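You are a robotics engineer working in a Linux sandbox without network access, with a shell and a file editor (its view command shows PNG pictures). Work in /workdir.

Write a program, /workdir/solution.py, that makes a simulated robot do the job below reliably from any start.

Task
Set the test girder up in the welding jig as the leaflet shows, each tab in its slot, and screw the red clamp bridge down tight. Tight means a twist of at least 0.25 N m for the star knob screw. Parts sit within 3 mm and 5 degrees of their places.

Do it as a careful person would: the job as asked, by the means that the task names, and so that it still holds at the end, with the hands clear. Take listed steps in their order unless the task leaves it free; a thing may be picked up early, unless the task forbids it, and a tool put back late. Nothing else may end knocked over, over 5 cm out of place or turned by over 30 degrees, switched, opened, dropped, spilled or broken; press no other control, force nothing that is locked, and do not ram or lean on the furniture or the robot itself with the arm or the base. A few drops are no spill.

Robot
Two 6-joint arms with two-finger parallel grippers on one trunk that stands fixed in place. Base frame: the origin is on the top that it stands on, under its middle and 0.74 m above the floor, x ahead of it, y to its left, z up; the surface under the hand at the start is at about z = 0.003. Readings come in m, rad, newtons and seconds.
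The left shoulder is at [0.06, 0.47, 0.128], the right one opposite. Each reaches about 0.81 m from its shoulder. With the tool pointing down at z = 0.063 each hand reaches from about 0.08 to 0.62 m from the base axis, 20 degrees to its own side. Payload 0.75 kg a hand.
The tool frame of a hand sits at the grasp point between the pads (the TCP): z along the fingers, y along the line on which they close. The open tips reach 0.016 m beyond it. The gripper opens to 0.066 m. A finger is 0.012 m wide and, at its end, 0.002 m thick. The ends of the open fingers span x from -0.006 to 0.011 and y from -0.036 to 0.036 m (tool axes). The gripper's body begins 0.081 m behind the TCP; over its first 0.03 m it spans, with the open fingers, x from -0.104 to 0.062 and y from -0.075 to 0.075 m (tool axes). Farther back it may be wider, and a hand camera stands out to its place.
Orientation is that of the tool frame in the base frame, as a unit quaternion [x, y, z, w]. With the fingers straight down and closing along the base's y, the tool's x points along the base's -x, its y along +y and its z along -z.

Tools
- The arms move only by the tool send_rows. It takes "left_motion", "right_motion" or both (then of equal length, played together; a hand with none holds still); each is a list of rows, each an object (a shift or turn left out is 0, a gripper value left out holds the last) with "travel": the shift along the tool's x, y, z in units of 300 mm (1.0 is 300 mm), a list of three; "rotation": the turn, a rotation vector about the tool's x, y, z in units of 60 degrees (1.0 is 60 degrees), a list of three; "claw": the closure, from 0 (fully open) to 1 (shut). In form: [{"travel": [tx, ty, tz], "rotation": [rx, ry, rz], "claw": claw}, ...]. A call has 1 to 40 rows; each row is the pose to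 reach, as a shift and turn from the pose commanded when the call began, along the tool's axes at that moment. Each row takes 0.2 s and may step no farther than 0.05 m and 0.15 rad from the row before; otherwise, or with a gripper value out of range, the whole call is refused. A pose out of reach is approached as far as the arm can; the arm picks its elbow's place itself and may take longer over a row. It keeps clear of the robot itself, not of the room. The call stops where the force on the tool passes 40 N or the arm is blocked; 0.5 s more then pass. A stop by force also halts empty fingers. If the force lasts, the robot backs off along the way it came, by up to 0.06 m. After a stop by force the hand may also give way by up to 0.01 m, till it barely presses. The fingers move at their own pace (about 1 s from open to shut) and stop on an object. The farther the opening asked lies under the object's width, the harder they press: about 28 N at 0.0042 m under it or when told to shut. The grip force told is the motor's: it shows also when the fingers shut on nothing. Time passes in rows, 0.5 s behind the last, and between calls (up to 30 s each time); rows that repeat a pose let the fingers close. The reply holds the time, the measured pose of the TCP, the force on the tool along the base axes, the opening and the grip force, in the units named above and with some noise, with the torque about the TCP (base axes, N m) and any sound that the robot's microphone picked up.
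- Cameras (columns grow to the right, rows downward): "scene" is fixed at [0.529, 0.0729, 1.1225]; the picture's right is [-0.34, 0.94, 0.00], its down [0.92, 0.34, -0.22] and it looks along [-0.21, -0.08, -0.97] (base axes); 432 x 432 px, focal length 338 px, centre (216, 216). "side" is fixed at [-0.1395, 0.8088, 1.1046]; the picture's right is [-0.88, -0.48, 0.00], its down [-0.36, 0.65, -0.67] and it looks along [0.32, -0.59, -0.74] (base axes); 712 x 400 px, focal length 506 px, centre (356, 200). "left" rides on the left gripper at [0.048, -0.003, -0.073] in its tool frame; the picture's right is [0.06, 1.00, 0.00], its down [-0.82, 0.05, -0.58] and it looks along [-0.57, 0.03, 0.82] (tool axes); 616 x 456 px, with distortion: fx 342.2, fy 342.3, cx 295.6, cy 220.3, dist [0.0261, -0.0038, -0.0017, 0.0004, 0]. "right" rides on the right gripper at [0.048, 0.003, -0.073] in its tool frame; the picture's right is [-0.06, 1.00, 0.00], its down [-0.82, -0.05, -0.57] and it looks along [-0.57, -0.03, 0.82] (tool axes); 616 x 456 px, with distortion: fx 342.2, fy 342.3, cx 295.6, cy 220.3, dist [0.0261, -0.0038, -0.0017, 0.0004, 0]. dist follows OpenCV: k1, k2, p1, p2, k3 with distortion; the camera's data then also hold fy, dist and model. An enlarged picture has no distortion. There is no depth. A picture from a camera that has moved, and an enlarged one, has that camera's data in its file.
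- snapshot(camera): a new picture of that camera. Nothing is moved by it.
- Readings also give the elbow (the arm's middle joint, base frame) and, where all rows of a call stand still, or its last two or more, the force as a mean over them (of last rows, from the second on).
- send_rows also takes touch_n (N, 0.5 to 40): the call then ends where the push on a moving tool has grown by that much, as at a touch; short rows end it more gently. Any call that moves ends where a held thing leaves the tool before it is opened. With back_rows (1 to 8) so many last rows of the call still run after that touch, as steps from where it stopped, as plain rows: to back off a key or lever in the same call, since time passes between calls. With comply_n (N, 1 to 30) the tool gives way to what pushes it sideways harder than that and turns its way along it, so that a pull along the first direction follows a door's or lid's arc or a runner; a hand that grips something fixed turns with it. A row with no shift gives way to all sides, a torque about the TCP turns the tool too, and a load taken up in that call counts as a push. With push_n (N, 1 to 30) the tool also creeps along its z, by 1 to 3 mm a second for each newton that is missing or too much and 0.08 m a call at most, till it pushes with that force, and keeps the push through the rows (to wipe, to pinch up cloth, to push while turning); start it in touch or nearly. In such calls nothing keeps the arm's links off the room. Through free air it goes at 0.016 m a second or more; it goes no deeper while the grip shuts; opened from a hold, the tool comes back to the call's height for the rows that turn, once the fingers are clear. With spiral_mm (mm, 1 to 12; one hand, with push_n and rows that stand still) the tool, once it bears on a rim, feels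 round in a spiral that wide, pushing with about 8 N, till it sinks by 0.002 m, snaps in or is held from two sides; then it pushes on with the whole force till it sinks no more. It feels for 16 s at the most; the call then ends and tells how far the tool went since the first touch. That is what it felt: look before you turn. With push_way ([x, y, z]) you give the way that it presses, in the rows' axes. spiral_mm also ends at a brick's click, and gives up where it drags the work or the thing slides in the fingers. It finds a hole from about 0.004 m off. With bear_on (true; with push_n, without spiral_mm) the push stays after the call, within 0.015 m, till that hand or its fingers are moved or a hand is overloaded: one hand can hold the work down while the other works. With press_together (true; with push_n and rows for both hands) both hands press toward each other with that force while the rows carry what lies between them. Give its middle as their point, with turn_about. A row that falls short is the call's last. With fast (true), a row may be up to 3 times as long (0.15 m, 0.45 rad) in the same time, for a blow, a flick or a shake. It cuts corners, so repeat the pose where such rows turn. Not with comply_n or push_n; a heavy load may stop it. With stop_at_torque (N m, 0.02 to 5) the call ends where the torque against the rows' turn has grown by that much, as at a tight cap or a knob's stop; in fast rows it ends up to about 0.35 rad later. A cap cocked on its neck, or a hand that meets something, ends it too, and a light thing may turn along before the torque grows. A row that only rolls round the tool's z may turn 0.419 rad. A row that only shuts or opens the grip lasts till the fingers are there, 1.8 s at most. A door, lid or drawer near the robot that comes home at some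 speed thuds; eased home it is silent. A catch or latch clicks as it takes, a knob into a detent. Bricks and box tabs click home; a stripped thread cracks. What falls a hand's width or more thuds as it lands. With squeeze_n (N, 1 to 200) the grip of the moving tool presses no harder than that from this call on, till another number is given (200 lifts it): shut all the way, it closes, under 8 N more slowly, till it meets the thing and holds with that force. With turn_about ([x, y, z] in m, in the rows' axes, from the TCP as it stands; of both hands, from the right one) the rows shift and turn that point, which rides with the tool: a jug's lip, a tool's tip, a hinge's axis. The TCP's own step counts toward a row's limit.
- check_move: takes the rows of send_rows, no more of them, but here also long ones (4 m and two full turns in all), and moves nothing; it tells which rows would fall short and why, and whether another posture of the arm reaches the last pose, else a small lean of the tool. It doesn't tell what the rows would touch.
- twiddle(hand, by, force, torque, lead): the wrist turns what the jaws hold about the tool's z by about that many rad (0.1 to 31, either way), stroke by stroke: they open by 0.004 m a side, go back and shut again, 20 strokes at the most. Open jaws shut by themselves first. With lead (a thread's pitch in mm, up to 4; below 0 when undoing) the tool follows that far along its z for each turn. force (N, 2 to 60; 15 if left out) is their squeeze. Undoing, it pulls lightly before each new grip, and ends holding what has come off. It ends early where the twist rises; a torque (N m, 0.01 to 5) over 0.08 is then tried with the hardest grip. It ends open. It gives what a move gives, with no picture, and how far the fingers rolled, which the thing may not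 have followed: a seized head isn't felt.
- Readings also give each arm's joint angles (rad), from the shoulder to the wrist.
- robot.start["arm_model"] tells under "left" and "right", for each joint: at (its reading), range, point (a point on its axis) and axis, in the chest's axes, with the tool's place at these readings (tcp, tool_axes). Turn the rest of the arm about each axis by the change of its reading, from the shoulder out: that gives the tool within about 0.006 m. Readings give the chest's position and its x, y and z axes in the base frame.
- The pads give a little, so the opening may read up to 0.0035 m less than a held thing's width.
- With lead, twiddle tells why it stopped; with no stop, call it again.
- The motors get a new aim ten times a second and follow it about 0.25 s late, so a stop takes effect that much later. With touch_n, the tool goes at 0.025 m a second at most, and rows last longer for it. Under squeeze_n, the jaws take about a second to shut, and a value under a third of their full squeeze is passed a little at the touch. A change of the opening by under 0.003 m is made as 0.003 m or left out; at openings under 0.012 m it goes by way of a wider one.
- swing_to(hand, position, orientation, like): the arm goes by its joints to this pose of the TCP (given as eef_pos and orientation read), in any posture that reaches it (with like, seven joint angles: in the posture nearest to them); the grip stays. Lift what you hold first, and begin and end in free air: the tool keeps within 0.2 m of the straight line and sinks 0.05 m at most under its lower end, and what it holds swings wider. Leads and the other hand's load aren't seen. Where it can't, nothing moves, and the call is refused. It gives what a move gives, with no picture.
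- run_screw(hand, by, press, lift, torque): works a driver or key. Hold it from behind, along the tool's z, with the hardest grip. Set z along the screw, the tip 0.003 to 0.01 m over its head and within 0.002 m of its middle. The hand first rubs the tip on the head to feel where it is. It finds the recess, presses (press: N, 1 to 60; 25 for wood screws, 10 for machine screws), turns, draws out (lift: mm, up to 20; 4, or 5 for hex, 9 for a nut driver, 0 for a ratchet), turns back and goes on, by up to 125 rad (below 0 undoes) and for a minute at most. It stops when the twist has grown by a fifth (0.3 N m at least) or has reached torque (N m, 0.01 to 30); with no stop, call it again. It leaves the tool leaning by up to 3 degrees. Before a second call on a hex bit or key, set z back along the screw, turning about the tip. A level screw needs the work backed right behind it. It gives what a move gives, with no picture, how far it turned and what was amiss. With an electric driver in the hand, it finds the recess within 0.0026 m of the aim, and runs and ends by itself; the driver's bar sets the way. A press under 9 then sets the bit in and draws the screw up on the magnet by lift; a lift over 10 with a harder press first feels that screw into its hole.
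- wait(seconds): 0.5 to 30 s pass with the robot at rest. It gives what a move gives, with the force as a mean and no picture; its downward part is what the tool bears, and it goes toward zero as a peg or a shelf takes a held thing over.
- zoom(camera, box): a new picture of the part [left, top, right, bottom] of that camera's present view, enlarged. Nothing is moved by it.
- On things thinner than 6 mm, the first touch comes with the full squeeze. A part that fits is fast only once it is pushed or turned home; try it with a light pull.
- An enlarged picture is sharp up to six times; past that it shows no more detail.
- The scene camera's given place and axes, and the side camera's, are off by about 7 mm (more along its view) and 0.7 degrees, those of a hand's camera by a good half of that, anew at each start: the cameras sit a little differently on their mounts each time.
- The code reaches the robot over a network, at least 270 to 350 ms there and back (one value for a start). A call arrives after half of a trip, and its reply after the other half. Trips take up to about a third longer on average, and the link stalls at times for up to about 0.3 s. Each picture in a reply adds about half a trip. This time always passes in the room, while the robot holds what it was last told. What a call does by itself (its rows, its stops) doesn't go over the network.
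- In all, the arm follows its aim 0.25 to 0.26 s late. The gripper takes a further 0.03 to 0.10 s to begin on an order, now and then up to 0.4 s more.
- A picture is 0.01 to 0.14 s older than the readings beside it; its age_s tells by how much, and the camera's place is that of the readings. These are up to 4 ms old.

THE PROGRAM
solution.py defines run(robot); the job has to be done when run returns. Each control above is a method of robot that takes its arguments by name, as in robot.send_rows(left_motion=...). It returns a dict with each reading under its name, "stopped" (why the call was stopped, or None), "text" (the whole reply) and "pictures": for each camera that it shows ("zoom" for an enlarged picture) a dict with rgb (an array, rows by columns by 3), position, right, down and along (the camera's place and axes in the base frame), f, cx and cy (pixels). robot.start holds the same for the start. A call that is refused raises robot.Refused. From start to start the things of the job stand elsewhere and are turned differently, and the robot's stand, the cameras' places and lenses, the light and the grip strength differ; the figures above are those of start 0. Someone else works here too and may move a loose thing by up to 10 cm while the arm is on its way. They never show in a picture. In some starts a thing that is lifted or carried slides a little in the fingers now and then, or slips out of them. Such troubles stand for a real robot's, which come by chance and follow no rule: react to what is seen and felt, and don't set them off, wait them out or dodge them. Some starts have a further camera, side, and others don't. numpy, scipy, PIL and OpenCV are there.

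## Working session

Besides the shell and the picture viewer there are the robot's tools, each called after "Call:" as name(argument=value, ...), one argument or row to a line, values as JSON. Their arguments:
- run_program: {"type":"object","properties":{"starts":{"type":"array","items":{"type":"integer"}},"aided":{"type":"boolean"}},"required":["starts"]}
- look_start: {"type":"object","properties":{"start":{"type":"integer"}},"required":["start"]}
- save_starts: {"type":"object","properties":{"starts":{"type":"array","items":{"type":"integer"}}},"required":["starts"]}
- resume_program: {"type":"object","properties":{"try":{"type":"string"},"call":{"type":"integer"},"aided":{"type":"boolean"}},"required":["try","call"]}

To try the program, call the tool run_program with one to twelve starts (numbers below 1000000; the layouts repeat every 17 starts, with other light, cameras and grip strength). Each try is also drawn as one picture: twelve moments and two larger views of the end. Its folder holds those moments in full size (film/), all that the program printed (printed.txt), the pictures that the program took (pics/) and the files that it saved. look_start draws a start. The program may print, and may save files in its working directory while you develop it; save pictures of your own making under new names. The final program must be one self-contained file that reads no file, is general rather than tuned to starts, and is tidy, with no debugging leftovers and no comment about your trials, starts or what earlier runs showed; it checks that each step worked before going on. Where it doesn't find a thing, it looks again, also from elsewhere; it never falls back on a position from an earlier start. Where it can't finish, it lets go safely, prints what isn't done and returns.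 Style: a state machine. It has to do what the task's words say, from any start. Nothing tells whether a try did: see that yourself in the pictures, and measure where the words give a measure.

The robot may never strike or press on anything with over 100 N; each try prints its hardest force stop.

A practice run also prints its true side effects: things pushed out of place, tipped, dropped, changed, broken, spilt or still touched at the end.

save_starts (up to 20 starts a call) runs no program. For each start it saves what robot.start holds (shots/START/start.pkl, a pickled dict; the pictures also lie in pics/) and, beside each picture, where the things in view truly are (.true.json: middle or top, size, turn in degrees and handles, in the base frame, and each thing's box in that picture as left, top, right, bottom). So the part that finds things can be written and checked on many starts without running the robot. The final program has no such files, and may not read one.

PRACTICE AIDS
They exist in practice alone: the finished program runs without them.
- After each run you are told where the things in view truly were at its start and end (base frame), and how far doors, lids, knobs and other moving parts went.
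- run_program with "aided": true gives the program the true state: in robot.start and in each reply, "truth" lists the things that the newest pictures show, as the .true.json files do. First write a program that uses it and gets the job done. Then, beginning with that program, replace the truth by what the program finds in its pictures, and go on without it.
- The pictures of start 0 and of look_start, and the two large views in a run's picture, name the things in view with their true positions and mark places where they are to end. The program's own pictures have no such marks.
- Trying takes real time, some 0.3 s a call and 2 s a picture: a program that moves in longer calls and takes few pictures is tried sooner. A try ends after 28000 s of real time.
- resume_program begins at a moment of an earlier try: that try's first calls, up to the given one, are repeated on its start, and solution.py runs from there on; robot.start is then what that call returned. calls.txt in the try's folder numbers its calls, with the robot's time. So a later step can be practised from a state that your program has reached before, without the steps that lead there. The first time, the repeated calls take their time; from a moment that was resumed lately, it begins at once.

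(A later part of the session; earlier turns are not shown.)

```bash
cd /workdir; wc -l src/*.py dev/*.py dev/*.sh; cat src/a_geom.py src/b_shape.py
```

```text
   172 src/a_geom.py
   205 src/b_shape.py
   313 src/c_models.py
   488 src/d_vision.py
   361 src/e_arm.py
   357 src/f_world.py
   435 src/g_plan.py
   226 src/h_crew.py
   484 src/i_job.py
    24 dev/bench.py
    28 dev/bench2.py
    33 dev/blockfit.py
     9 dev/build.py
    45 dev/drop_test.py
     8 dev/ed.py
    37 dev/exp1.py
    11 dev/exp2.py
    19 dev/exp3.py
    20 dev/exp4.py
    53 dev/exp5.py
    36 dev/far.py
    14 dev/fing.py
    18 dev/fric.py
    31 dev/fric2.py
    25 dev/ft.py
    17 dev/mf.py
    57 dev/mini.py
    15 dev/mont.py
     9 dev/offck.py
    29 dev/pairs.py
    17 dev/parts.py
    29 dev/plan_test.py
    77 dev/pm.py
    48 dev/rackfit.py
    16 dev/rackfit2.py
    17 dev/refs.py
    18 dev/replan.py
    30 dev/scene.py
    27 dev/show.py
    33 dev/starfit.py
    25 dev/t1.py
    18 dev/t10.py
     6 dev/t11.py
    23 dev/t12.py
     9 dev/t13.py
    15 dev/t14.py
    59 dev/t15.py
    27 dev/t16.py
    17 dev/t17.py
     8 dev/t18.py
    13 dev/t19.py
    14 dev/t2.py
    19 dev/t20.py
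    25 dev/t21.py
    18 dev/t22.py
    13 dev/t23.py
     9 dev/t24.py
    26 dev/t25.py
    10 dev/t26.py
    11 dev/t27.py
    18 dev/t28.py
    11 dev/t29.py
    14 dev/t3.py
    12 dev/t4.py
    12 dev/t40.py
     8 dev/t41.py
    42 dev/t5.py
    23 dev/t6.py
    31 dev/t7.py
    29 dev/t8.py
    11 dev/t9.py
   202 dev/tracer.py
    78 dev/util.py
    30 dev/why.py
    24 dev/whyck.py
    18 dev/whyheld.py
     3 dev/lg.sh
     8 dev/sol.sh
     3 dev/sum.sh
  4833 total
"""Sets the test girder up in the welding jig, in the leaflet's order, and screws the clamp bridge down.

Things are found and measured by fitting edge models to pictures. The jig serves as the reference from which each
arm learns where its camera and fingers truly are. The state machine is the class Job, at the end of this file.
"""
import contextlib
import functools
import itertools
import math

import cv2
import numpy as np
from scipy.sparse.csgraph import dijkstra
from scipy.spatial import ConvexHull
from scipy.spatial.transform import Rotation

MM = 1e-3
DEG = math.pi / 180
X, Y, Z = np.eye(3)
HANDS = ("left", "right")


class Trouble(Exception):
    """A step did not work; the message says what was noticed."""


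# ---------------------------------------------------------------- poses

def rot(vector):
    return cv2.Rodrigues(np.array(vector, float))[0]


def rotvec(matrix):
    return Rotation.from_matrix(matrix).as_rotvec()


def pose(place=(0, 0, 0), turn=None):
    out = np.eye(4)
    out[:3, 3] = place
    if turn is not None:
        out[:3, :3] = turn
    return out


def yawed(place, yaw):
    return pose(place, rot(Z * yaw))


def inv(t):
    return pose(-t[:3, :3].T @ t[:3, 3], t[:3, :3].T)


def apply(t, points):
    return np.asarray(points) @ t[:3, :3].T + t[:3, 3]


def shifted(t, shift):
    return pose(t[:3, 3] + shift, t[:3, :3])


def nudged(t, step, pivot=None):
    """The pose turned by step[3:] about the pivot (its origin by default) and shifted by step[:3]."""
    pivot = t[:3, 3] if pivot is None else pivot
    turn = rot(step[3:])
    return pose(pivot + step[:3] + turn @ (t[:3, 3] - pivot), turn @ t[:3, :3])


def gap(a, b):
    """The step that nudges pose a to pose b."""
    return np.r_[b[:3, 3] - a[:3, 3], rotvec(b[:3, :3] @ a[:3, :3].T)]


def blend(a, b, share):
    return nudged(a, gap(a, b) * share)


def norm(v):
    return float(np.linalg.norm(v))


def unit(v):
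    return np.asarray(v, float) / max(norm(v), 1e-12)


def units(v):
    return v / np.maximum(np.linalg.norm(v, axis=-1, keepdims=True), 1e-12)


def angle(a, b):
    return math.atan2(norm(np.cross(a, b)), float(np.dot(a, b)))


def turn_between(a, b):
    axis = np.cross(a, b)
    if norm(axis) < 1e-9 and np.dot(a, b) < 0:
        axis = np.cross(a, X if abs(unit(a)[0]) < 0.9 else Y)
    return rot(unit(axis) * angle(a, b))


def axes_from(y, z):
    z = unit(z)
    x = unit(np.cross(y, z))
    return np.column_stack([x, np.cross(z, x), z])


def wrap(a):
    return (a + math.pi) % (2 * math.pi) - math.pi


# ---------------------------------------------------------------- arm kinematics

class Chain:
    """The six joints of one arm: waist, shoulder, elbow, forearm roll, wrist pitch, wrist roll."""

    def __init__(self, model, chest):
        live = [i for i, axis in enumerate(model["axis"]) if any(axis)]
        points = np.array(model["point"])[live] + chest
        self.live = live
        self.range = np.array(model["range"])[live]
        self.mirror = np.where([1, 0, 0, 1, 0, 1], np.sign(model["axis"][0][2]), 1.0)
        self.shoulder = points[1]
        upper = points[2] - points[1]
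        self.upper = norm(upper)
        self.crook = angle(upper, Z) * np.sign(upper @ np.cross(model["axis"][1], Z)) - model["at"][1]
        self.fore = norm(points[4] - points[2])
        self.hand = norm(np.array(model["tcp"]) + chest - points[4])

    def joints(self, reading):
        return np.array(reading)[self.live] * self.mirror

    def frames(self, q):
        """The tool's pose, and a point and the axis of each joint."""
        waist = rot(Z * q[0])
        elbow = self.shoulder + waist @ rot(Y * (q[1] + self.crook)) @ Z * self.upper
        fore = waist @ rot(Y * (q[1] + q[2]))
        wrist = elbow + fore[:, 2] * self.fore
        rolled = fore @ rot(Z * q[3])
        tool = rolled @ rot(Y * q[4]) @ rot(Z * q[5])
        points = np.array([self.shoulder, self.shoulder, elbow, wrist, wrist, wrist])
        axes = np.array([Z, waist[:, 1], waist[:, 1], fore[:, 2], rolled[:, 1], tool[:, 2]])
        return pose(wrist + tool[:, 2] * self.hand, tool), points, axes

    def forward(self, q):
        return self.frames(q)[0]

    def jacobian(self, q):
        tool, points, axes = self.frames(q)
        return np.vstack([np.cross(axes, tool[:3, 3] - points).T, axes.T])

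    def inverse(self, tool, near=None):
        """The joints for a tool pose, elbow up and wrist as in `near`; None where it is out of reach."""
        arm = tool[:3, 3] - tool[:3, 2] * self.hand - self.shoulder
        out, reach = math.hypot(arm[0], arm[1]), norm(arm)
        bend = (reach ** 2 - self.upper ** 2 - self.fore ** 2) / (2 * self.upper * self.fore)
        if abs(bend) >= 1:
            return None
        bend = math.acos(bend)
        lean = math.atan2(out, arm[2]) - math.atan2(self.fore * math.sin(bend), self.upper + self.fore * math.cos(bend))
        waist = math.atan2(arm[1], arm[0])
        w = (rot(Z * waist) @ rot(Y * (lean + bend))).T @ tool[:3, :3]
        pitch = math.atan2(math.hypot(w[0, 2], w[1, 2]), w[2, 2])
        roll, spin = math.atan2(w[1, 2], w[0, 2]), math.atan2(w[2, 1], -w[2, 0])
        arm_joints = [waist, lean - self.crook, bend + self.crook]
        plain = np.array(arm_joints + [roll, pitch, spin])
        flipped = np.array(arm_joints + [wrap(roll + math.pi), -pitch, wrap(spin + math.pi)])
        if near is None or norm(plain - near) <= norm(flipped - near):
            return plain
        return flipped


def read_pose(reply, hand):
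    return pose(reply[hand + "_eef_pos"], Rotation.from_quat(reply[hand + "_orientation"]).as_matrix())
from a_geom import *  # dev

# ---------------------------------------------------------------- shapes

PLAIN, YELLOW, GREEN, RED, BLACK, WOOD = range(6)


class Shape:
    """Convex solids, which hide and collide, and sampled edges, which are matched to pictures.

    Sizes are given in millimetres and kept in metres.
    """

    def __init__(self, paint=PLAIN, pitch=2.5):
        self.paint, self.pitch = paint, pitch
        self.solids, self.corners, self.samples, self.flanks, self.filling = [], [], [], [], []

    def solid(self, corners, paint=None):
        corners = np.array(corners, float) * MM
        if paint is None:
            self.filling += [corners.mean(0) + (corner - corners.mean(0)) * k for corner in corners for k in (0.4, 0.7)]
        planes = np.unique(ConvexHull(corners).equations.round(7), axis=0)
        self.solids.append(planes)
        self.corners.append(corners)

    def add(self, points, tangent, face_a, face_b, inward, paint, weight):
        paint = self.paint if paint is None else paint
        parts = np.broadcast_arrays(np.array(points) * MM, tangent, face_a, face_b, inward)
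        self.samples.append(np.hstack([*parts, np.tile([paint, weight, self.pitch * MM], (len(points), 1))]))

    def edge(self, a, b, face_a, face_b, inward=None, paint=None, weight=1.0):
        a, b = np.array(a, float), np.array(b, float)
        count = max(1, round(norm(b - a) / self.pitch))
        share = (np.arange(count) + 0.5) / count
        inward = -unit(np.add(face_a, face_b)) if inward is None else inward
        self.add(a + share[:, None] * (b - a), unit(b - a), face_a, face_b, inward, paint, weight)

    def block(self, corners, paint=None, weight=1.0):
        """A convex solid with all its edges."""
        self.solid(corners)
        hull = ConvexHull(corners)
        for i, k in itertools.product(range(len(hull.simplices) if weight else 0), range(3)):
            j = hull.neighbors[i, k]
            a, b = hull.equations[[i, j], :3]
            if i < j and a @ b < 0.999:
                self.edge(*hull.points[np.delete(hull.simplices[i], k)], a, b, None, paint, weight)

    def box(self, xs, ys, zs, paint=None, weight=1.0):
        self.block(list(itertools.product(xs, ys, zs)), paint, weight)

    def fuse(self):
        """Leave out the edges along which two of the solids meet."""
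        samples = np.vstack(self.samples)
        touched = sum((samples[:, :3] @ s[:, :3].T + s[:, 3]).max(1) < 0.05 * MM for s in self.solids)
        self.samples = [samples[touched < 2]]
        return self

    def slot(self, x, y, z, width, length, face=Z):
        ring = np.array([(x + i * width / 2, y + j * length / 2, z) for i, j in ((-1, -1), (1, -1), (1, 1), (-1, 1))])
        for a, b in zip(ring, np.roll(ring, -1, axis=0)):
            self.edge(a, b, face, face, unit(np.cross(Z, b - a)), PLAIN)

    def round(self, radius):
        count = max(12, round(2 * math.pi * radius / self.pitch))
        t = np.arange(count) * 2 * math.pi / count
        return np.column_stack([np.cos(t), np.sin(t), 0 * t])

    def mark(self, centre, radius, paint=PLAIN, inside=True, face=Z, weight=1.0):
        """A circle on a flat face, with the paint inside or outside it."""
        out = self.round(radius)
        self.add(centre + out * radius, np.cross(Z, out), face, face, -out if inside else out, paint, weight)

    def lathe(self, profile, at=(0, 0), paint=None, weight=1.0):
        """A convex turned piece from (radius, z) pairs that run upward."""
        base = np.array([at[0], at[1], 0.0])
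        t = np.arange(12) * math.pi / 6
        self.solid([base + (r * math.cos(a), r * math.sin(a), z) for r, z in profile for a in t], paint)
        if not weight:
            return
        slopes = [(0, -1)] + [unit((b[1] - a[1], a[0] - b[0])) for a, b in zip(profile, profile[1:])] + [(0, 1)]
        for (radius, z), below, above in zip(profile, slopes, slopes[1:]):
            out = self.round(radius)
            a, b = out * below[0] + Z * below[1], out * above[0] + Z * above[1]
            self.add(base + out * radius + Z * z, np.cross(Z, out), a, b, -units(a + b), paint, weight)
        for (r0, z0), (r1, z1) in zip(profile, profile[1:]):
            if r0 == r1:
                look = (self.paint if paint is None else paint, weight, self.pitch * MM)
                self.flanks.append((base * MM, r0 * MM, z0 * MM, z1 * MM, *look))

    def done(self, grain=5):
        """Finish the shape; `cloud` covers its solids with points about a grain apart."""
        cloud = []
        for corners in self.corners:
            for a, b, c in corners[ConvexHull(corners).simplices]:
                n = int(max(norm(b - a), norm(c - b), norm(a - c)) / (grain * MM)) + 1
                i, j = np.tril_indices(n + 1)
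                cloud.append(a + np.outer(i - j, b - a) / n + np.outer(j, c - a) / n)
        cloud = np.vstack(cloud)
        thinned = cloud[np.unique(np.rint(cloud / (grain * MM)), axis=0, return_index=True)[1]]
        self.cloud = np.vstack([thinned] + self.corners)
        self.samples = np.vstack(self.samples) if self.samples else np.zeros((0, 18))
        self.planes = np.vstack(self.solids)
        self.starts = np.cumsum([0] + [len(s) for s in self.solids[:-1]])
        self.hull = np.vstack(self.corners)
        self.middle = (self.hull.min(0) + self.hull.max(0)) / 2
        self.half = np.ptp(self.hull, axis=0) / 2
        self.radius = np.linalg.norm(self.hull - self.middle, axis=1).max()
        return self

    def outline(self, eye):
        """Edge samples facing an eye given in the shape's frame: point, tangent, inward, paint, weight, pitch."""
        s = self.samples
        ray = units(eye - s[:, :3])
        a, b = (ray * s[:, 6:9]).sum(1), (ray * s[:, 9:12]).sum(1)
        marking = (s[:, 6:9] * s[:, 9:12]).sum(1) > 0.999
        crease = (a > 0) & (b > 0) & ~marking
        keep = np.where(marking, a > 0.2, np.where(crease, np.minimum(a, b) > 0.15, np.maximum(a, b) > 0))
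        rows = [np.column_stack([s[:, :6], s[:, 12:15], np.where(crease, PLAIN, s[:, 15]),
                                 s[:, 16] * np.where(crease, 0.05 if self.paint == BLACK else 0.6, 1.0), s[:, 17]])[keep]]
        for base, radius, low, high, paint, weight, pitch in self.flanks:
            toward = (eye - base) * (1, 1, 0)
            if norm(toward) < radius * 1.2:
                continue
            count = max(2, round((high - low) / pitch))
            levels = low + (np.arange(count) + 0.5) / count * (high - low)
            for side in (-1, 1):
                out = rot(Z * side * math.acos(radius / norm(toward))) @ unit(toward)
                rows.append(np.column_stack([base + out * radius + levels[:, None] * Z,
                                             np.tile(np.r_[Z, -out, paint, weight, pitch], (count, 1))]))
        return np.vstack(rows)

    def hides(self, eye, points, grown=-0.25 * MM):
        """Which of the points lie behind a solid, seen from the eye (both in the shape's frame)."""
        start = self.planes[:, :3] @ eye + self.planes[:, 3] - grown
        slope = (points - eye) @ self.planes[:, :3].T
        t = -start / np.where(np.abs(slope) < 1e-12, 1e-12, slope)
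        enter = np.maximum.reduceat(np.where(slope < 0, t, -np.inf), self.starts, axis=1)
        leave = np.minimum.reduceat(np.where(slope >= 0, t, np.inf), self.starts, axis=1)
        return (np.maximum(enter, 0) < np.minimum(leave, 1)).any(1)

    def distance(self, points, most):
        """About how far the nearest of the points is from a solid, up to `most`; below zero inside."""
        points = points[(np.abs(points - self.middle) < self.half + most).all(1)]
        if not len(points):
            return most
        beyond = points @ self.planes[:, :3].T + self.planes[:, 3]
        return min(most, float(np.maximum.reduceat(beyond, self.starts, axis=1).min()))


class Body:
    """A shape at a pose in the base frame."""

    def __init__(self, shape, at, name=""):
        self.shape, self.pose, self.name = shape, at, name

    @property
    def place(self):
        return self.pose[:3, 3]

    @property
    def middle(self):
        return apply(self.pose, self.shape.middle)

    def hides(self, eye, points, grown=-0.25 * MM):
        rays = units(points - eye)
        away = self.middle - eye
        near = np.linalg.norm(np.cross(rays, away), axis=1) < self.shape.radius + abs(grown)
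        out = np.zeros(len(points), bool)
        if near.any():
            back = inv(self.pose)
            out[near] = self.shape.hides(apply(back, eye), apply(back, points[near]), grown)
        return out

    @property
    def bottom(self):
        return float((self.shape.hull @ self.pose[2, :3]).min() + self.pose[2, 3])

    @property
    def toes(self):
        """Its lowest corners, in its own frame."""
        return self.shape.hull[apply(self.pose, self.shape.hull)[:, 2] < self.bottom + 0.5 * MM]

    def distance(self, other, most):
        """About how far the two bodies are apart, up to `most`."""
        if norm(self.middle - other.middle) > self.shape.radius + other.shape.radius + most:
            return most
        across = inv(self.pose) @ other.pose
        if (np.abs(apply(across, other.shape.middle) - self.shape.middle)
                > self.shape.half + np.abs(across[:3, :3]) @ other.shape.half + most).any():
            return most
        small, large = sorted((self, other), key=lambda body: body.shape.radius)
        across = inv(large.pose) @ small.pose
        most = large.shape.distance(apply(across, small.shape.cloud), most)
        return small.shape.distance(apply(inv(across), large.shape.cloud), most)


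def room(movers, obstacles, most):
    """The least distance of some bodies from the obstacles and from the table, up to `most`."""
    places = np.array([body.middle for body in obstacles]).reshape(-1, 3)
    sizes = np.array([body.shape.radius for body in obstacles])
    for mover in movers:
        most = min(most, mover.bottom)
        for i in np.flatnonzero(np.linalg.norm(places - mover.middle, axis=1) < sizes + mover.shape.radius + most):
            most = mover.distance(obstacles[i], most)
    return most
```

```bash
cd /workdir; cat src/c_models.py
```

```text
from b_shape import *  # dev

# ---------------------------------------------------------------- the fixtures and the robot

JIG_TOP, BRIDGE_TOP = 30 * MM, 85 * MM
DISC_HOLES = [(0, 125), (50, 75), (-50, 75), (50, -75), (-50, -75), (0, -125)]
STUD_HOLE = (50, -125)
INSERTS = [(50, 0), (-50, 0)]
JIG_HOLES = [(x, y) for x in (-50, 0, 50) for y in range(-125, 126, 50)]
BLOCK_HOLES = [(x, y, 26) for x in (-152, -77) for y in (-0.5, -75.5, -150.5)] + [(0, 0, 46)]
SCREW_HOLES = [(0, -76, 46), (0, -151, 46)]
RACK_ROW = np.arange(-112.5, 113, 45)


def at(x=0, y=0, z=0, turn=None):
    """A pose from a place in millimetres."""
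    return pose(np.array([x, y, z], float) * MM, turn)


def jig_shape():
    s = Shape()
    s.box((-85, 85), (-160, 160), (-30, 0), weight=0)
    s.box((-30, 30), (-178, 178), (-30, -20), weight=0)
    s.slot(0, 0, 0, 170, 320)
    for hole in JIG_HOLES:
        paint = YELLOW if hole in DISC_HOLES else GREEN if hole == STUD_HOLE else PLAIN
        if paint:
            s.mark((*hole, 0.2), 13.05, paint)
            s.mark((*hole, 0.2), 8.1, paint, False)
        else:
            s.mark((*hole, 0), 7.85, weight=0.5)
    for hole in INSERTS:
        s.mark((*hole, 0.2), 9.05, YELLOW)
        s.mark((*hole, 0.2), 5, YELLOW, False)
    return s.done(8)


def rack_shape():
    s = Shape(PLAIN, 4)
    s.box((-36.1, 263.7), (-135.1, 135.1), (0, 10), WOOD, 1.5)
    for side in (-1, 1):
        s.box((-32, 121.5), sorted((side * 64.3, side * 75.9)), (10, 20))
        s.box(sorted((159 + side * 3.5, 159 + side * 10.8)), (-90, 90), (10, 22))
        for y in RACK_ROW:
            wider = 0.5 * (y < -50)
            s.box((212, 239.7), sorted((y + side * (3.25 + wider), y + side * (9 + wider))), (10, 22))
        for x in (-24.1, 133.6):
            s.mark((x, side * 123.15, 11), 6, WOOD, False, weight=2)
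    return s.done(8)


def block_shape():
    s = Shape(WOOD, 4)
    s.box((-186, -38), (-187.2, 36.1), (0, 26))
    s.box((-38, 32), (-187.2, 36.1), (0, 46))
    for hole in BLOCK_HOLES[:-1]:
        s.mark(hole, 8, weight=2)
    for hole in SCREW_HOLES:
        s.mark(hole, 4.8, weight=2)
    for y in (24.2, -174.8):
        s.mark((-114, y, 26.5), 6.5, WOOD, False)
    return s.done(8)


def leaflet_shape():
    """The tent card with its darkest pictures; the origin is the middle of its front foot."""
    s = Shape(PLAIN, 6)
    up = unit((150, 0, 261))
    face = np.cross(up, Y)
    s.solid([up * h + Y * y for h in (0, 301) for y in (-210, 210)] + [(205, y, 0) for y in (-210, 210)])
    for corners, paint, weight in ((((-210, 0), (-210, 301), (210, 301), (210, 0)), PLAIN, 0.7),
                                   (((-188, 12), (-188, 78), (-65, 78), (-65, 12)), BLACK, 3),
                                   (((124, 202), (108, 227), (176, 249), (196, 224)), BLACK, 2),
                                   (((-12, 12), (-32, 38), (62, 66), (85, 39)), BLACK, 1)):
        ring = [Y * y + up * h for y, h in corners]
        for a, b in zip(ring, ring[1:] + ring[:1]):
            s.edge(a, b, face, face, unit(np.cross(face, b - a)), paint, weight)
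    return s.done(25)


def boxes(*spans, grain=15):
    s = Shape()
    for span in spans:
        s.box(*span, weight=0)
    return s.done(grain)


def columns(*spans):
    """Round columns, each by its radius and the (x, z) of its two ends."""
    s = Shape()
    for radius, *ends in spans:
        s.solid([rot(Z * k * 30 * DEG) @ X * radius + (x, 0, z) for x, z in ends for k in range(12)])
    return s.done(20)


def finger_shape(side):
    """One finger, with the origin on its pad."""
    s = Shape(BLACK, 1.5)
    flip, face = np.array([1, side, 1]), unit((1, 0, -1))
    for a, b, inward in (((-0.96, -0.09, 15.82), (7, -0.05, 15.82), (0, 0, -1)),
                         ((-0.96, -0.09, 15.82), (-17.89, 4.68, -30), (1, 1, 0)),
                         ((8.92, 1.64, 15.82), (15.09, 15.04, -15), (-1, -1, 0))):
        s.edge(a * flip, b * flip, face, face, inward * flip)
    cuts = [((-1, 8.9), (0, 1.7), 15.8), ((-12.4, 15.1), (3.1, 15), -15), ((-24, 22), (5, 36), -81)]
    for pair in zip(cuts, cuts[1:]):
        s.solid([(x, side * y, z) for xs, ys, z in pair for x in xs for y in ys])
    return s.done(4)


JIG, RACK, BLOCK, LEAFLET = jig_shape(), rack_shape(), block_shape(), leaflet_shape()
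FINGERS = {side: finger_shape(side) for side in (-1, 1)}
PALM = boxes(((-30, 62), (-75, 75), (-111, -81)), ((-104, -30), (-35, 35), (-140, -81)),
             ((34, 66), (-22, 22), (-100, -74)), ((-45, 45), (-42, 42), (-225, -111)), grain=12)
FOREARM = boxes(((-30, 30), (-35, 35), (100, 300)), ((-42, 42), (-52, 52), (-40, 100)))
UPPER_ARM = boxes(((-65, 35), (-55, 55), (0, 330)))
ARM_BASE = columns((108, (0, 0), (0, 22)), (85, (0, 22), (0, 75)), (72, (0, 75), (0, 150)))
POLE = columns((50, (0, 0), (0, 60)), (34, (0, 60), (0, 100)), (24, (0, 100), (-165, 530)), (50, (-165, 530), (-130, 750)))
# The robot lets no hand into this cylinder round an arm's foot.
GUARD_RADIUS, GUARD_HEIGHT = 118 * MM, 90 * MM


# ---------------------------------------------------------------- the parts

class Grip:
    """A way to hold a part: the tool's pose in the part's frame, the width between the pads and a cost."""

    def __init__(self, tool, width, cost):
        self.tool, self.width, self.cost = tool, width, cost


class Kind:
    """A sort of part.

    `twins` map it onto itself, `rests` are the ways it can lie on a level top (a tilt, and the turn after which
    it looks the same), `propped` are tilts at which it may lean on something, `lookalikes` map it nearly onto itself
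    and `spot` is a point in its main colour. A round part with lobes is handled as if it had none, but it is looked
    for at `spins` that lie `spin` apart.
    """

    def __init__(self, name, shape, spot, twins, rests, propped, lobes=0, lookalikes=()):
        self.name, self.shape, self.spot = name, shape, np.array(spot) * MM
        self.twins, self.lookalikes, self.round, self.grips = twins, lookalikes, len(twins) > 8, []
        self.spin = 2 * math.pi / lobes / 3 if lobes else 0
        self.spins = [yawed((0, 0, 0), spin) for spin in sorted({0, -self.spin, self.spin}, key=abs)]
        self.rests = [self.resting(tilt, period) for tilt, period in rests]
        self.propped = [self.resting(tilt, 360) for tilt in propped]

    def resting(self, tilt, period):
        place = -tilt @ self.spot
        place[2] = -(self.shape.hull @ tilt[2]).min()
        return pose(place, tilt), period * DEG

    def twin_near(self, own, other):
        """Of the poses in which the part is as it is in its own, the nearest to the other one."""
        if self.round:
            return pose(own[:3, 3], turn_between(other[:3, 2], own[:3, 2]) @ other[:3, :3])
        return max((own @ twin for twin in self.twins), key=lambda t: np.vdot(t[:3, :3], other[:3, :3]))

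    def hold(self, tips, closing, reaching, width, leans=(0,), cost=0.0, sunk=0.0):
        """Add grips with the fingertips down to the point `tips`, or `sunk` past it, leaning by so many degrees."""
        for sign in (1,) if self.round else (1, -1):
            for lean in sorted({side * lean for lean in leans for side in (1, -1)}):
                turn = axes_from(np.multiply(closing, sign), reaching) @ rot(Y * lean * DEG)
                place = np.array(tips, float) - turn @ (4, 0, 15.8 - sunk)
                if not sunk:
                    place -= unit(reaching) * 5 * abs(math.sin(lean * DEG))
                self.grips.append(Grip(at(*place, turn), width * MM, cost + min(4, (lean / 50) ** 2)))
        return self


ROUND = [yawed((0, 0, 0), k * 15 * DEG) for k in range(24)]
TWOFOLD = [np.eye(4), yawed((0, 0, 0), math.pi)]
UPRIGHT = np.eye(3)
LEANS = (0, 10, 20, 30, 40, 50, 60)


def reversible(height):
    """The twins of a plate that is the same upside down."""
    return TWOFOLD + [twin @ at(z=height, turn=rot(Y * math.pi)) for twin in TWOFOLD]


def tipped(axis, degrees):
    return rot(axis * degrees * DEG)


def leaning(*degrees, first=UPRIGHT):
    return [tipped(X, lean) @ first for lean in degrees]


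def disc_kind():
    s = Shape(YELLOW, 2)
    s.lathe([(20.6, 0), (21.4, 0.8), (21.4, 10.7), (18.4, 14)])
    s.lathe([(6, -20), (7.5, -18.5), (7.5, 0)], paint=PLAIN)
    s.mark((0, 0, 14), 5.85, YELLOW, False)
    rests = [(UPRIGHT, 0), (tipped(Y, 54), 360), (tipped(Y, 90), 360), (tipped(Y, 180), 0)]
    kind = Kind("stop disc", s.done(), (0, 0, 7), ROUND, rests, leaning(27, 135))
    kind.hold((0, 0, 2.2), Y, -Z, 42.8, LEANS)
    kind.hold((0, 0, -10), Y, -Z, 15, (125, 150, 180), 0, sunk=5)
    return kind.hold((0, 0, 6), Y, -Z, 42.8, (75, 90, 110, 130, 150, 180), 1, sunk=4)


def stud_kind():
    s = Shape(YELLOW, 2)
    s.lathe([(6, -20), (7.5, -18.5), (7.5, 0)])
    s.lathe([(13, 0), (13, 6)])
    s.lathe([(7.9, 6), (7.9, 26)])
    s.lathe([(11.9, 26), (11.9, 42), (9.9, 44)])
    s.mark((0, 0, 44), 7.85, GREEN)
    rests = [(UPRIGHT, 0), (tipped(Y, 92), 360), (tipped(Y, 180), 0)]
    kind = Kind("brass stud", s.done(), (0, 0, 34), ROUND, rests, leaning(30, 60, 125))
    kind.hold((0, 0, -10), Y, -Z, 15, (95, 125, 150, 180), 0, sunk=5)
    return kind.hold((0, 0, 34), Y, -Z, 23.8, LEANS + (75, 90, 110, 130, 150, 180), sunk=5)


def flange_kind(name, slots):
    s = Shape()
    s.box((-28, 28), (-103, 103), (0, 6))
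    for x, y, width, length in slots:
        s.slot(x, y, 6, width, length)
        s.slot(x, y, 0, width, length, -Z)
    kind = Kind(name, s.done(), (0, 0, 3), reversible(6), [(UPRIGHT, 180)],
                leaning(12) + leaning(22, 45, first=tipped(Z, 90)))
    for y in (0, 15, 30, 45):
        kind.hold((0, y, 0.7), X, -Z, 56, LEANS[:5], (y / 25) ** 2)
    return kind


def plate_shape(width, height, thick, tabs, tab, both_ends=False):
    """An upright plate across y, with the origin in the middle of the edge that it stands on."""
    s = Shape(PLAIN, 2)
    s.box((-width / 2, width / 2), (-thick / 2, thick / 2), (0, height))
    for x, (root, way) in itertools.product(tabs, [(0, -1)] + [(height, 1)] * both_ends):
        s.block([(x + i * (tab / 2 - chamfer), j * (thick / 2 - chamfer), root + way * out)
                 for out, chamfer in ((0, 0), (4.2, 0), (5.5, 1.3)) for i in (-1, 1) for j in (-1, 1)], weight=0.8)
    return s.fuse().done()


def web_kind():
    shape = plate_shape(185, 60, 5, (-45, 45), 20, True)
    kind = Kind("web", shape, (0, 0, 30), reversible(60), [(UPRIGHT, 180), (tipped(X, 90), 180)],
                leaning(25, 50, 72) + leaning(12, first=tipped(Y, 90) @ tipped(Z, 90)))
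    for x in (0, 14, 22, 30):
        kind.hold((x, 0, 42), Y, -Z, 5, LEANS[:5], x / 8)
    for x in (0, 10, 25):
        kind.hold((x, 2, 30), Z, Y, 60, (0, 20, 40), 2 + x / 2)
    return kind


def small_plate_kind(name, width, height, thick, tab):
    shape = plate_shape(width, height, thick, (0,), tab)
    kind = Kind(name, shape, (0, 0, height / 2), TWOFOLD, [(UPRIGHT, 180), (tipped(X, 90), 360)],
                leaning(25, 50, 72) + leaning(0, 25, 50, 72, first=tipped(Y, 90)),
                lookalikes=[at(z=height / 2, turn=tipped(Y, turn)) @ at(z=-height / 2) for turn in (90, 180, 270)])
    for x in (0, -4, 4) if width < 40 else (0,):
        kind.hold((x, 0, height - 16), Y, -Z, thick, LEANS[:5], 0.3 * (width > 40) + 0.1 * bool(x))
    kind.hold((0, 0, height - 16), X, -Z, width, LEANS[:6], 0.5 * (width < 40))
    kind.hold((0, 0, 14), Y, Z, thick, (0, 40), 2)
    kind.hold((14 - width / 2, 0, 18), Y, X, thick, (0, 40), 2)
    for z in (18, height - 22):
        kind.hold((0, thick / 2 - 0.5, z), X, Y, width, (0, 30, 45), 2)
    return kind


def bridge_kind():
    s = Shape(RED)
    s.box((-74, 74), (-12, 12), (72, 85))
    for side in (-1, 1):
        s.box(sorted((side * 64, side * 74)), (-12, 12), (0, 72))
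        s.box(sorted((side * 28.7, side * 41)), (-12, 12), (67, 72), weight=0.5)
        s.mark((side * 50, 0, 85), 5.5, RED, False)
        s.mark((side * 50, 0, 72), 5.5, RED, False, -Z)
    rests = [(UPRIGHT, 180), (tipped(X, 90), 360), (tipped(X, 180), 180)]
    kind = Kind("clamp bridge", s.fuse().done(), (0, 0, 78.5), TWOFOLD, rests,
                leaning(25, 65, 115) + leaning(20, first=tipped(Z, 90)))
    kind.hold((0, 0, 74.5), Y, -Z, 24, LEANS)
    for x in (0, 20):
        kind.hold((x, 0, 78.5), Y, -Z, 24, (75, 155, 180), 2 + x / 10, sunk=4)
        kind.hold((x, 0, 78.5), Z, Y, 13, (0, 20, 40), 2 + x / 10, sunk=8)
    kind.hold((20, 0, 74.5), Y, -Z, 24, LEANS, 2)
    return kind.hold((69, 0, 50), X, -Z, 10, (50, 60, 75, 90, 110, 135), 8, sunk=8)


def screw_kind():
    s = Shape(BLACK, 2)
    s.lathe([(3.95, -95.5), (4.85, -94.6), (4.85, 0)], paint=PLAIN, weight=0.8)
    s.lathe([(10, 0), (10, 11.3)])
    rim = ((17.2, -math.pi / 7), (19.6, -0.117), (20.05, 0), (19.6, 0.117), (17.2, math.pi / 7))
    levels = ((0.87, 11.3), (1, 13.3), (1, 24), (0.89, 26.7))
    for lobe in np.arange(7) * 2 * math.pi / 7:
        s.block([(0, 0, 11.3), (0, 0, 26.7)] + [rot(Z * (lobe + aside)) @ (-radius * scale, 0, z)
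                                                for radius, aside in rim for scale, z in levels])
    rests = [(tipped(Y, 82.8), 360), (tipped(Y, 180), 360 / 7)]
    kind = Kind("star knob screw", s.fuse().done(), (0, 0, 19), ROUND, rests, leaning(15, 45, 66, 105), 7)
    kind.hold((0, 0, 20), Y, -Z, 38, (0, 20, 30, 40, 50, 60, 70, 82), sunk=7)
    for z in (-45, -70):
        kind.hold((0, 0, z), Y, -Z, 9.5, (82, 90, 110), -z / 12, sunk=4)
    return kind.hold((0, 0, -20), Y, -Z, 9.5, (70, 82, 95, 110, 130), 2, sunk=4)


WEB_SLOTS = [(0, side * 45, 5.5, 20.7) for side in (-1, 1)]
END_SLOTS = [(0, side * 96, 30.8, 6.6) for side in (-1, 1)]
STIFFENER_SLOTS = [(x, y, 12.6, 5.5) for x in (15.5, -15.5) for y in (-28, 28)]

DISC, STUD, WEB, BRIDGE, SCREW = disc_kind(), stud_kind(), web_kind(), bridge_kind(), screw_kind()
BOTTOM_FLANGE = flange_kind("bottom flange", WEB_SLOTS + END_SLOTS + STIFFENER_SLOTS)
TOP_FLANGE = flange_kind("top flange", WEB_SLOTS)
STIFFENER = small_plate_kind("stiffener", 24, 59, 5, 12)
END_PLATE = small_plate_kind("end plate", 56, 60, 6, 30)

KNOB = Grip(at(z=28, turn=axes_from(Y, -Z)), 38 * MM, 0)
ALONG = tipped(Z, 90)
RACK_PLACES = ([(BOTTOM_FLANGE, at(0, 0, 20)), (TOP_FLANGE, at(89.5, 0, 20)), (WEB, at(159, 0, 10, ALONG))]
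               + [(END_PLATE if y < -50 else STIFFENER, at(226, y, 10)) for y in RACK_ROW])
```

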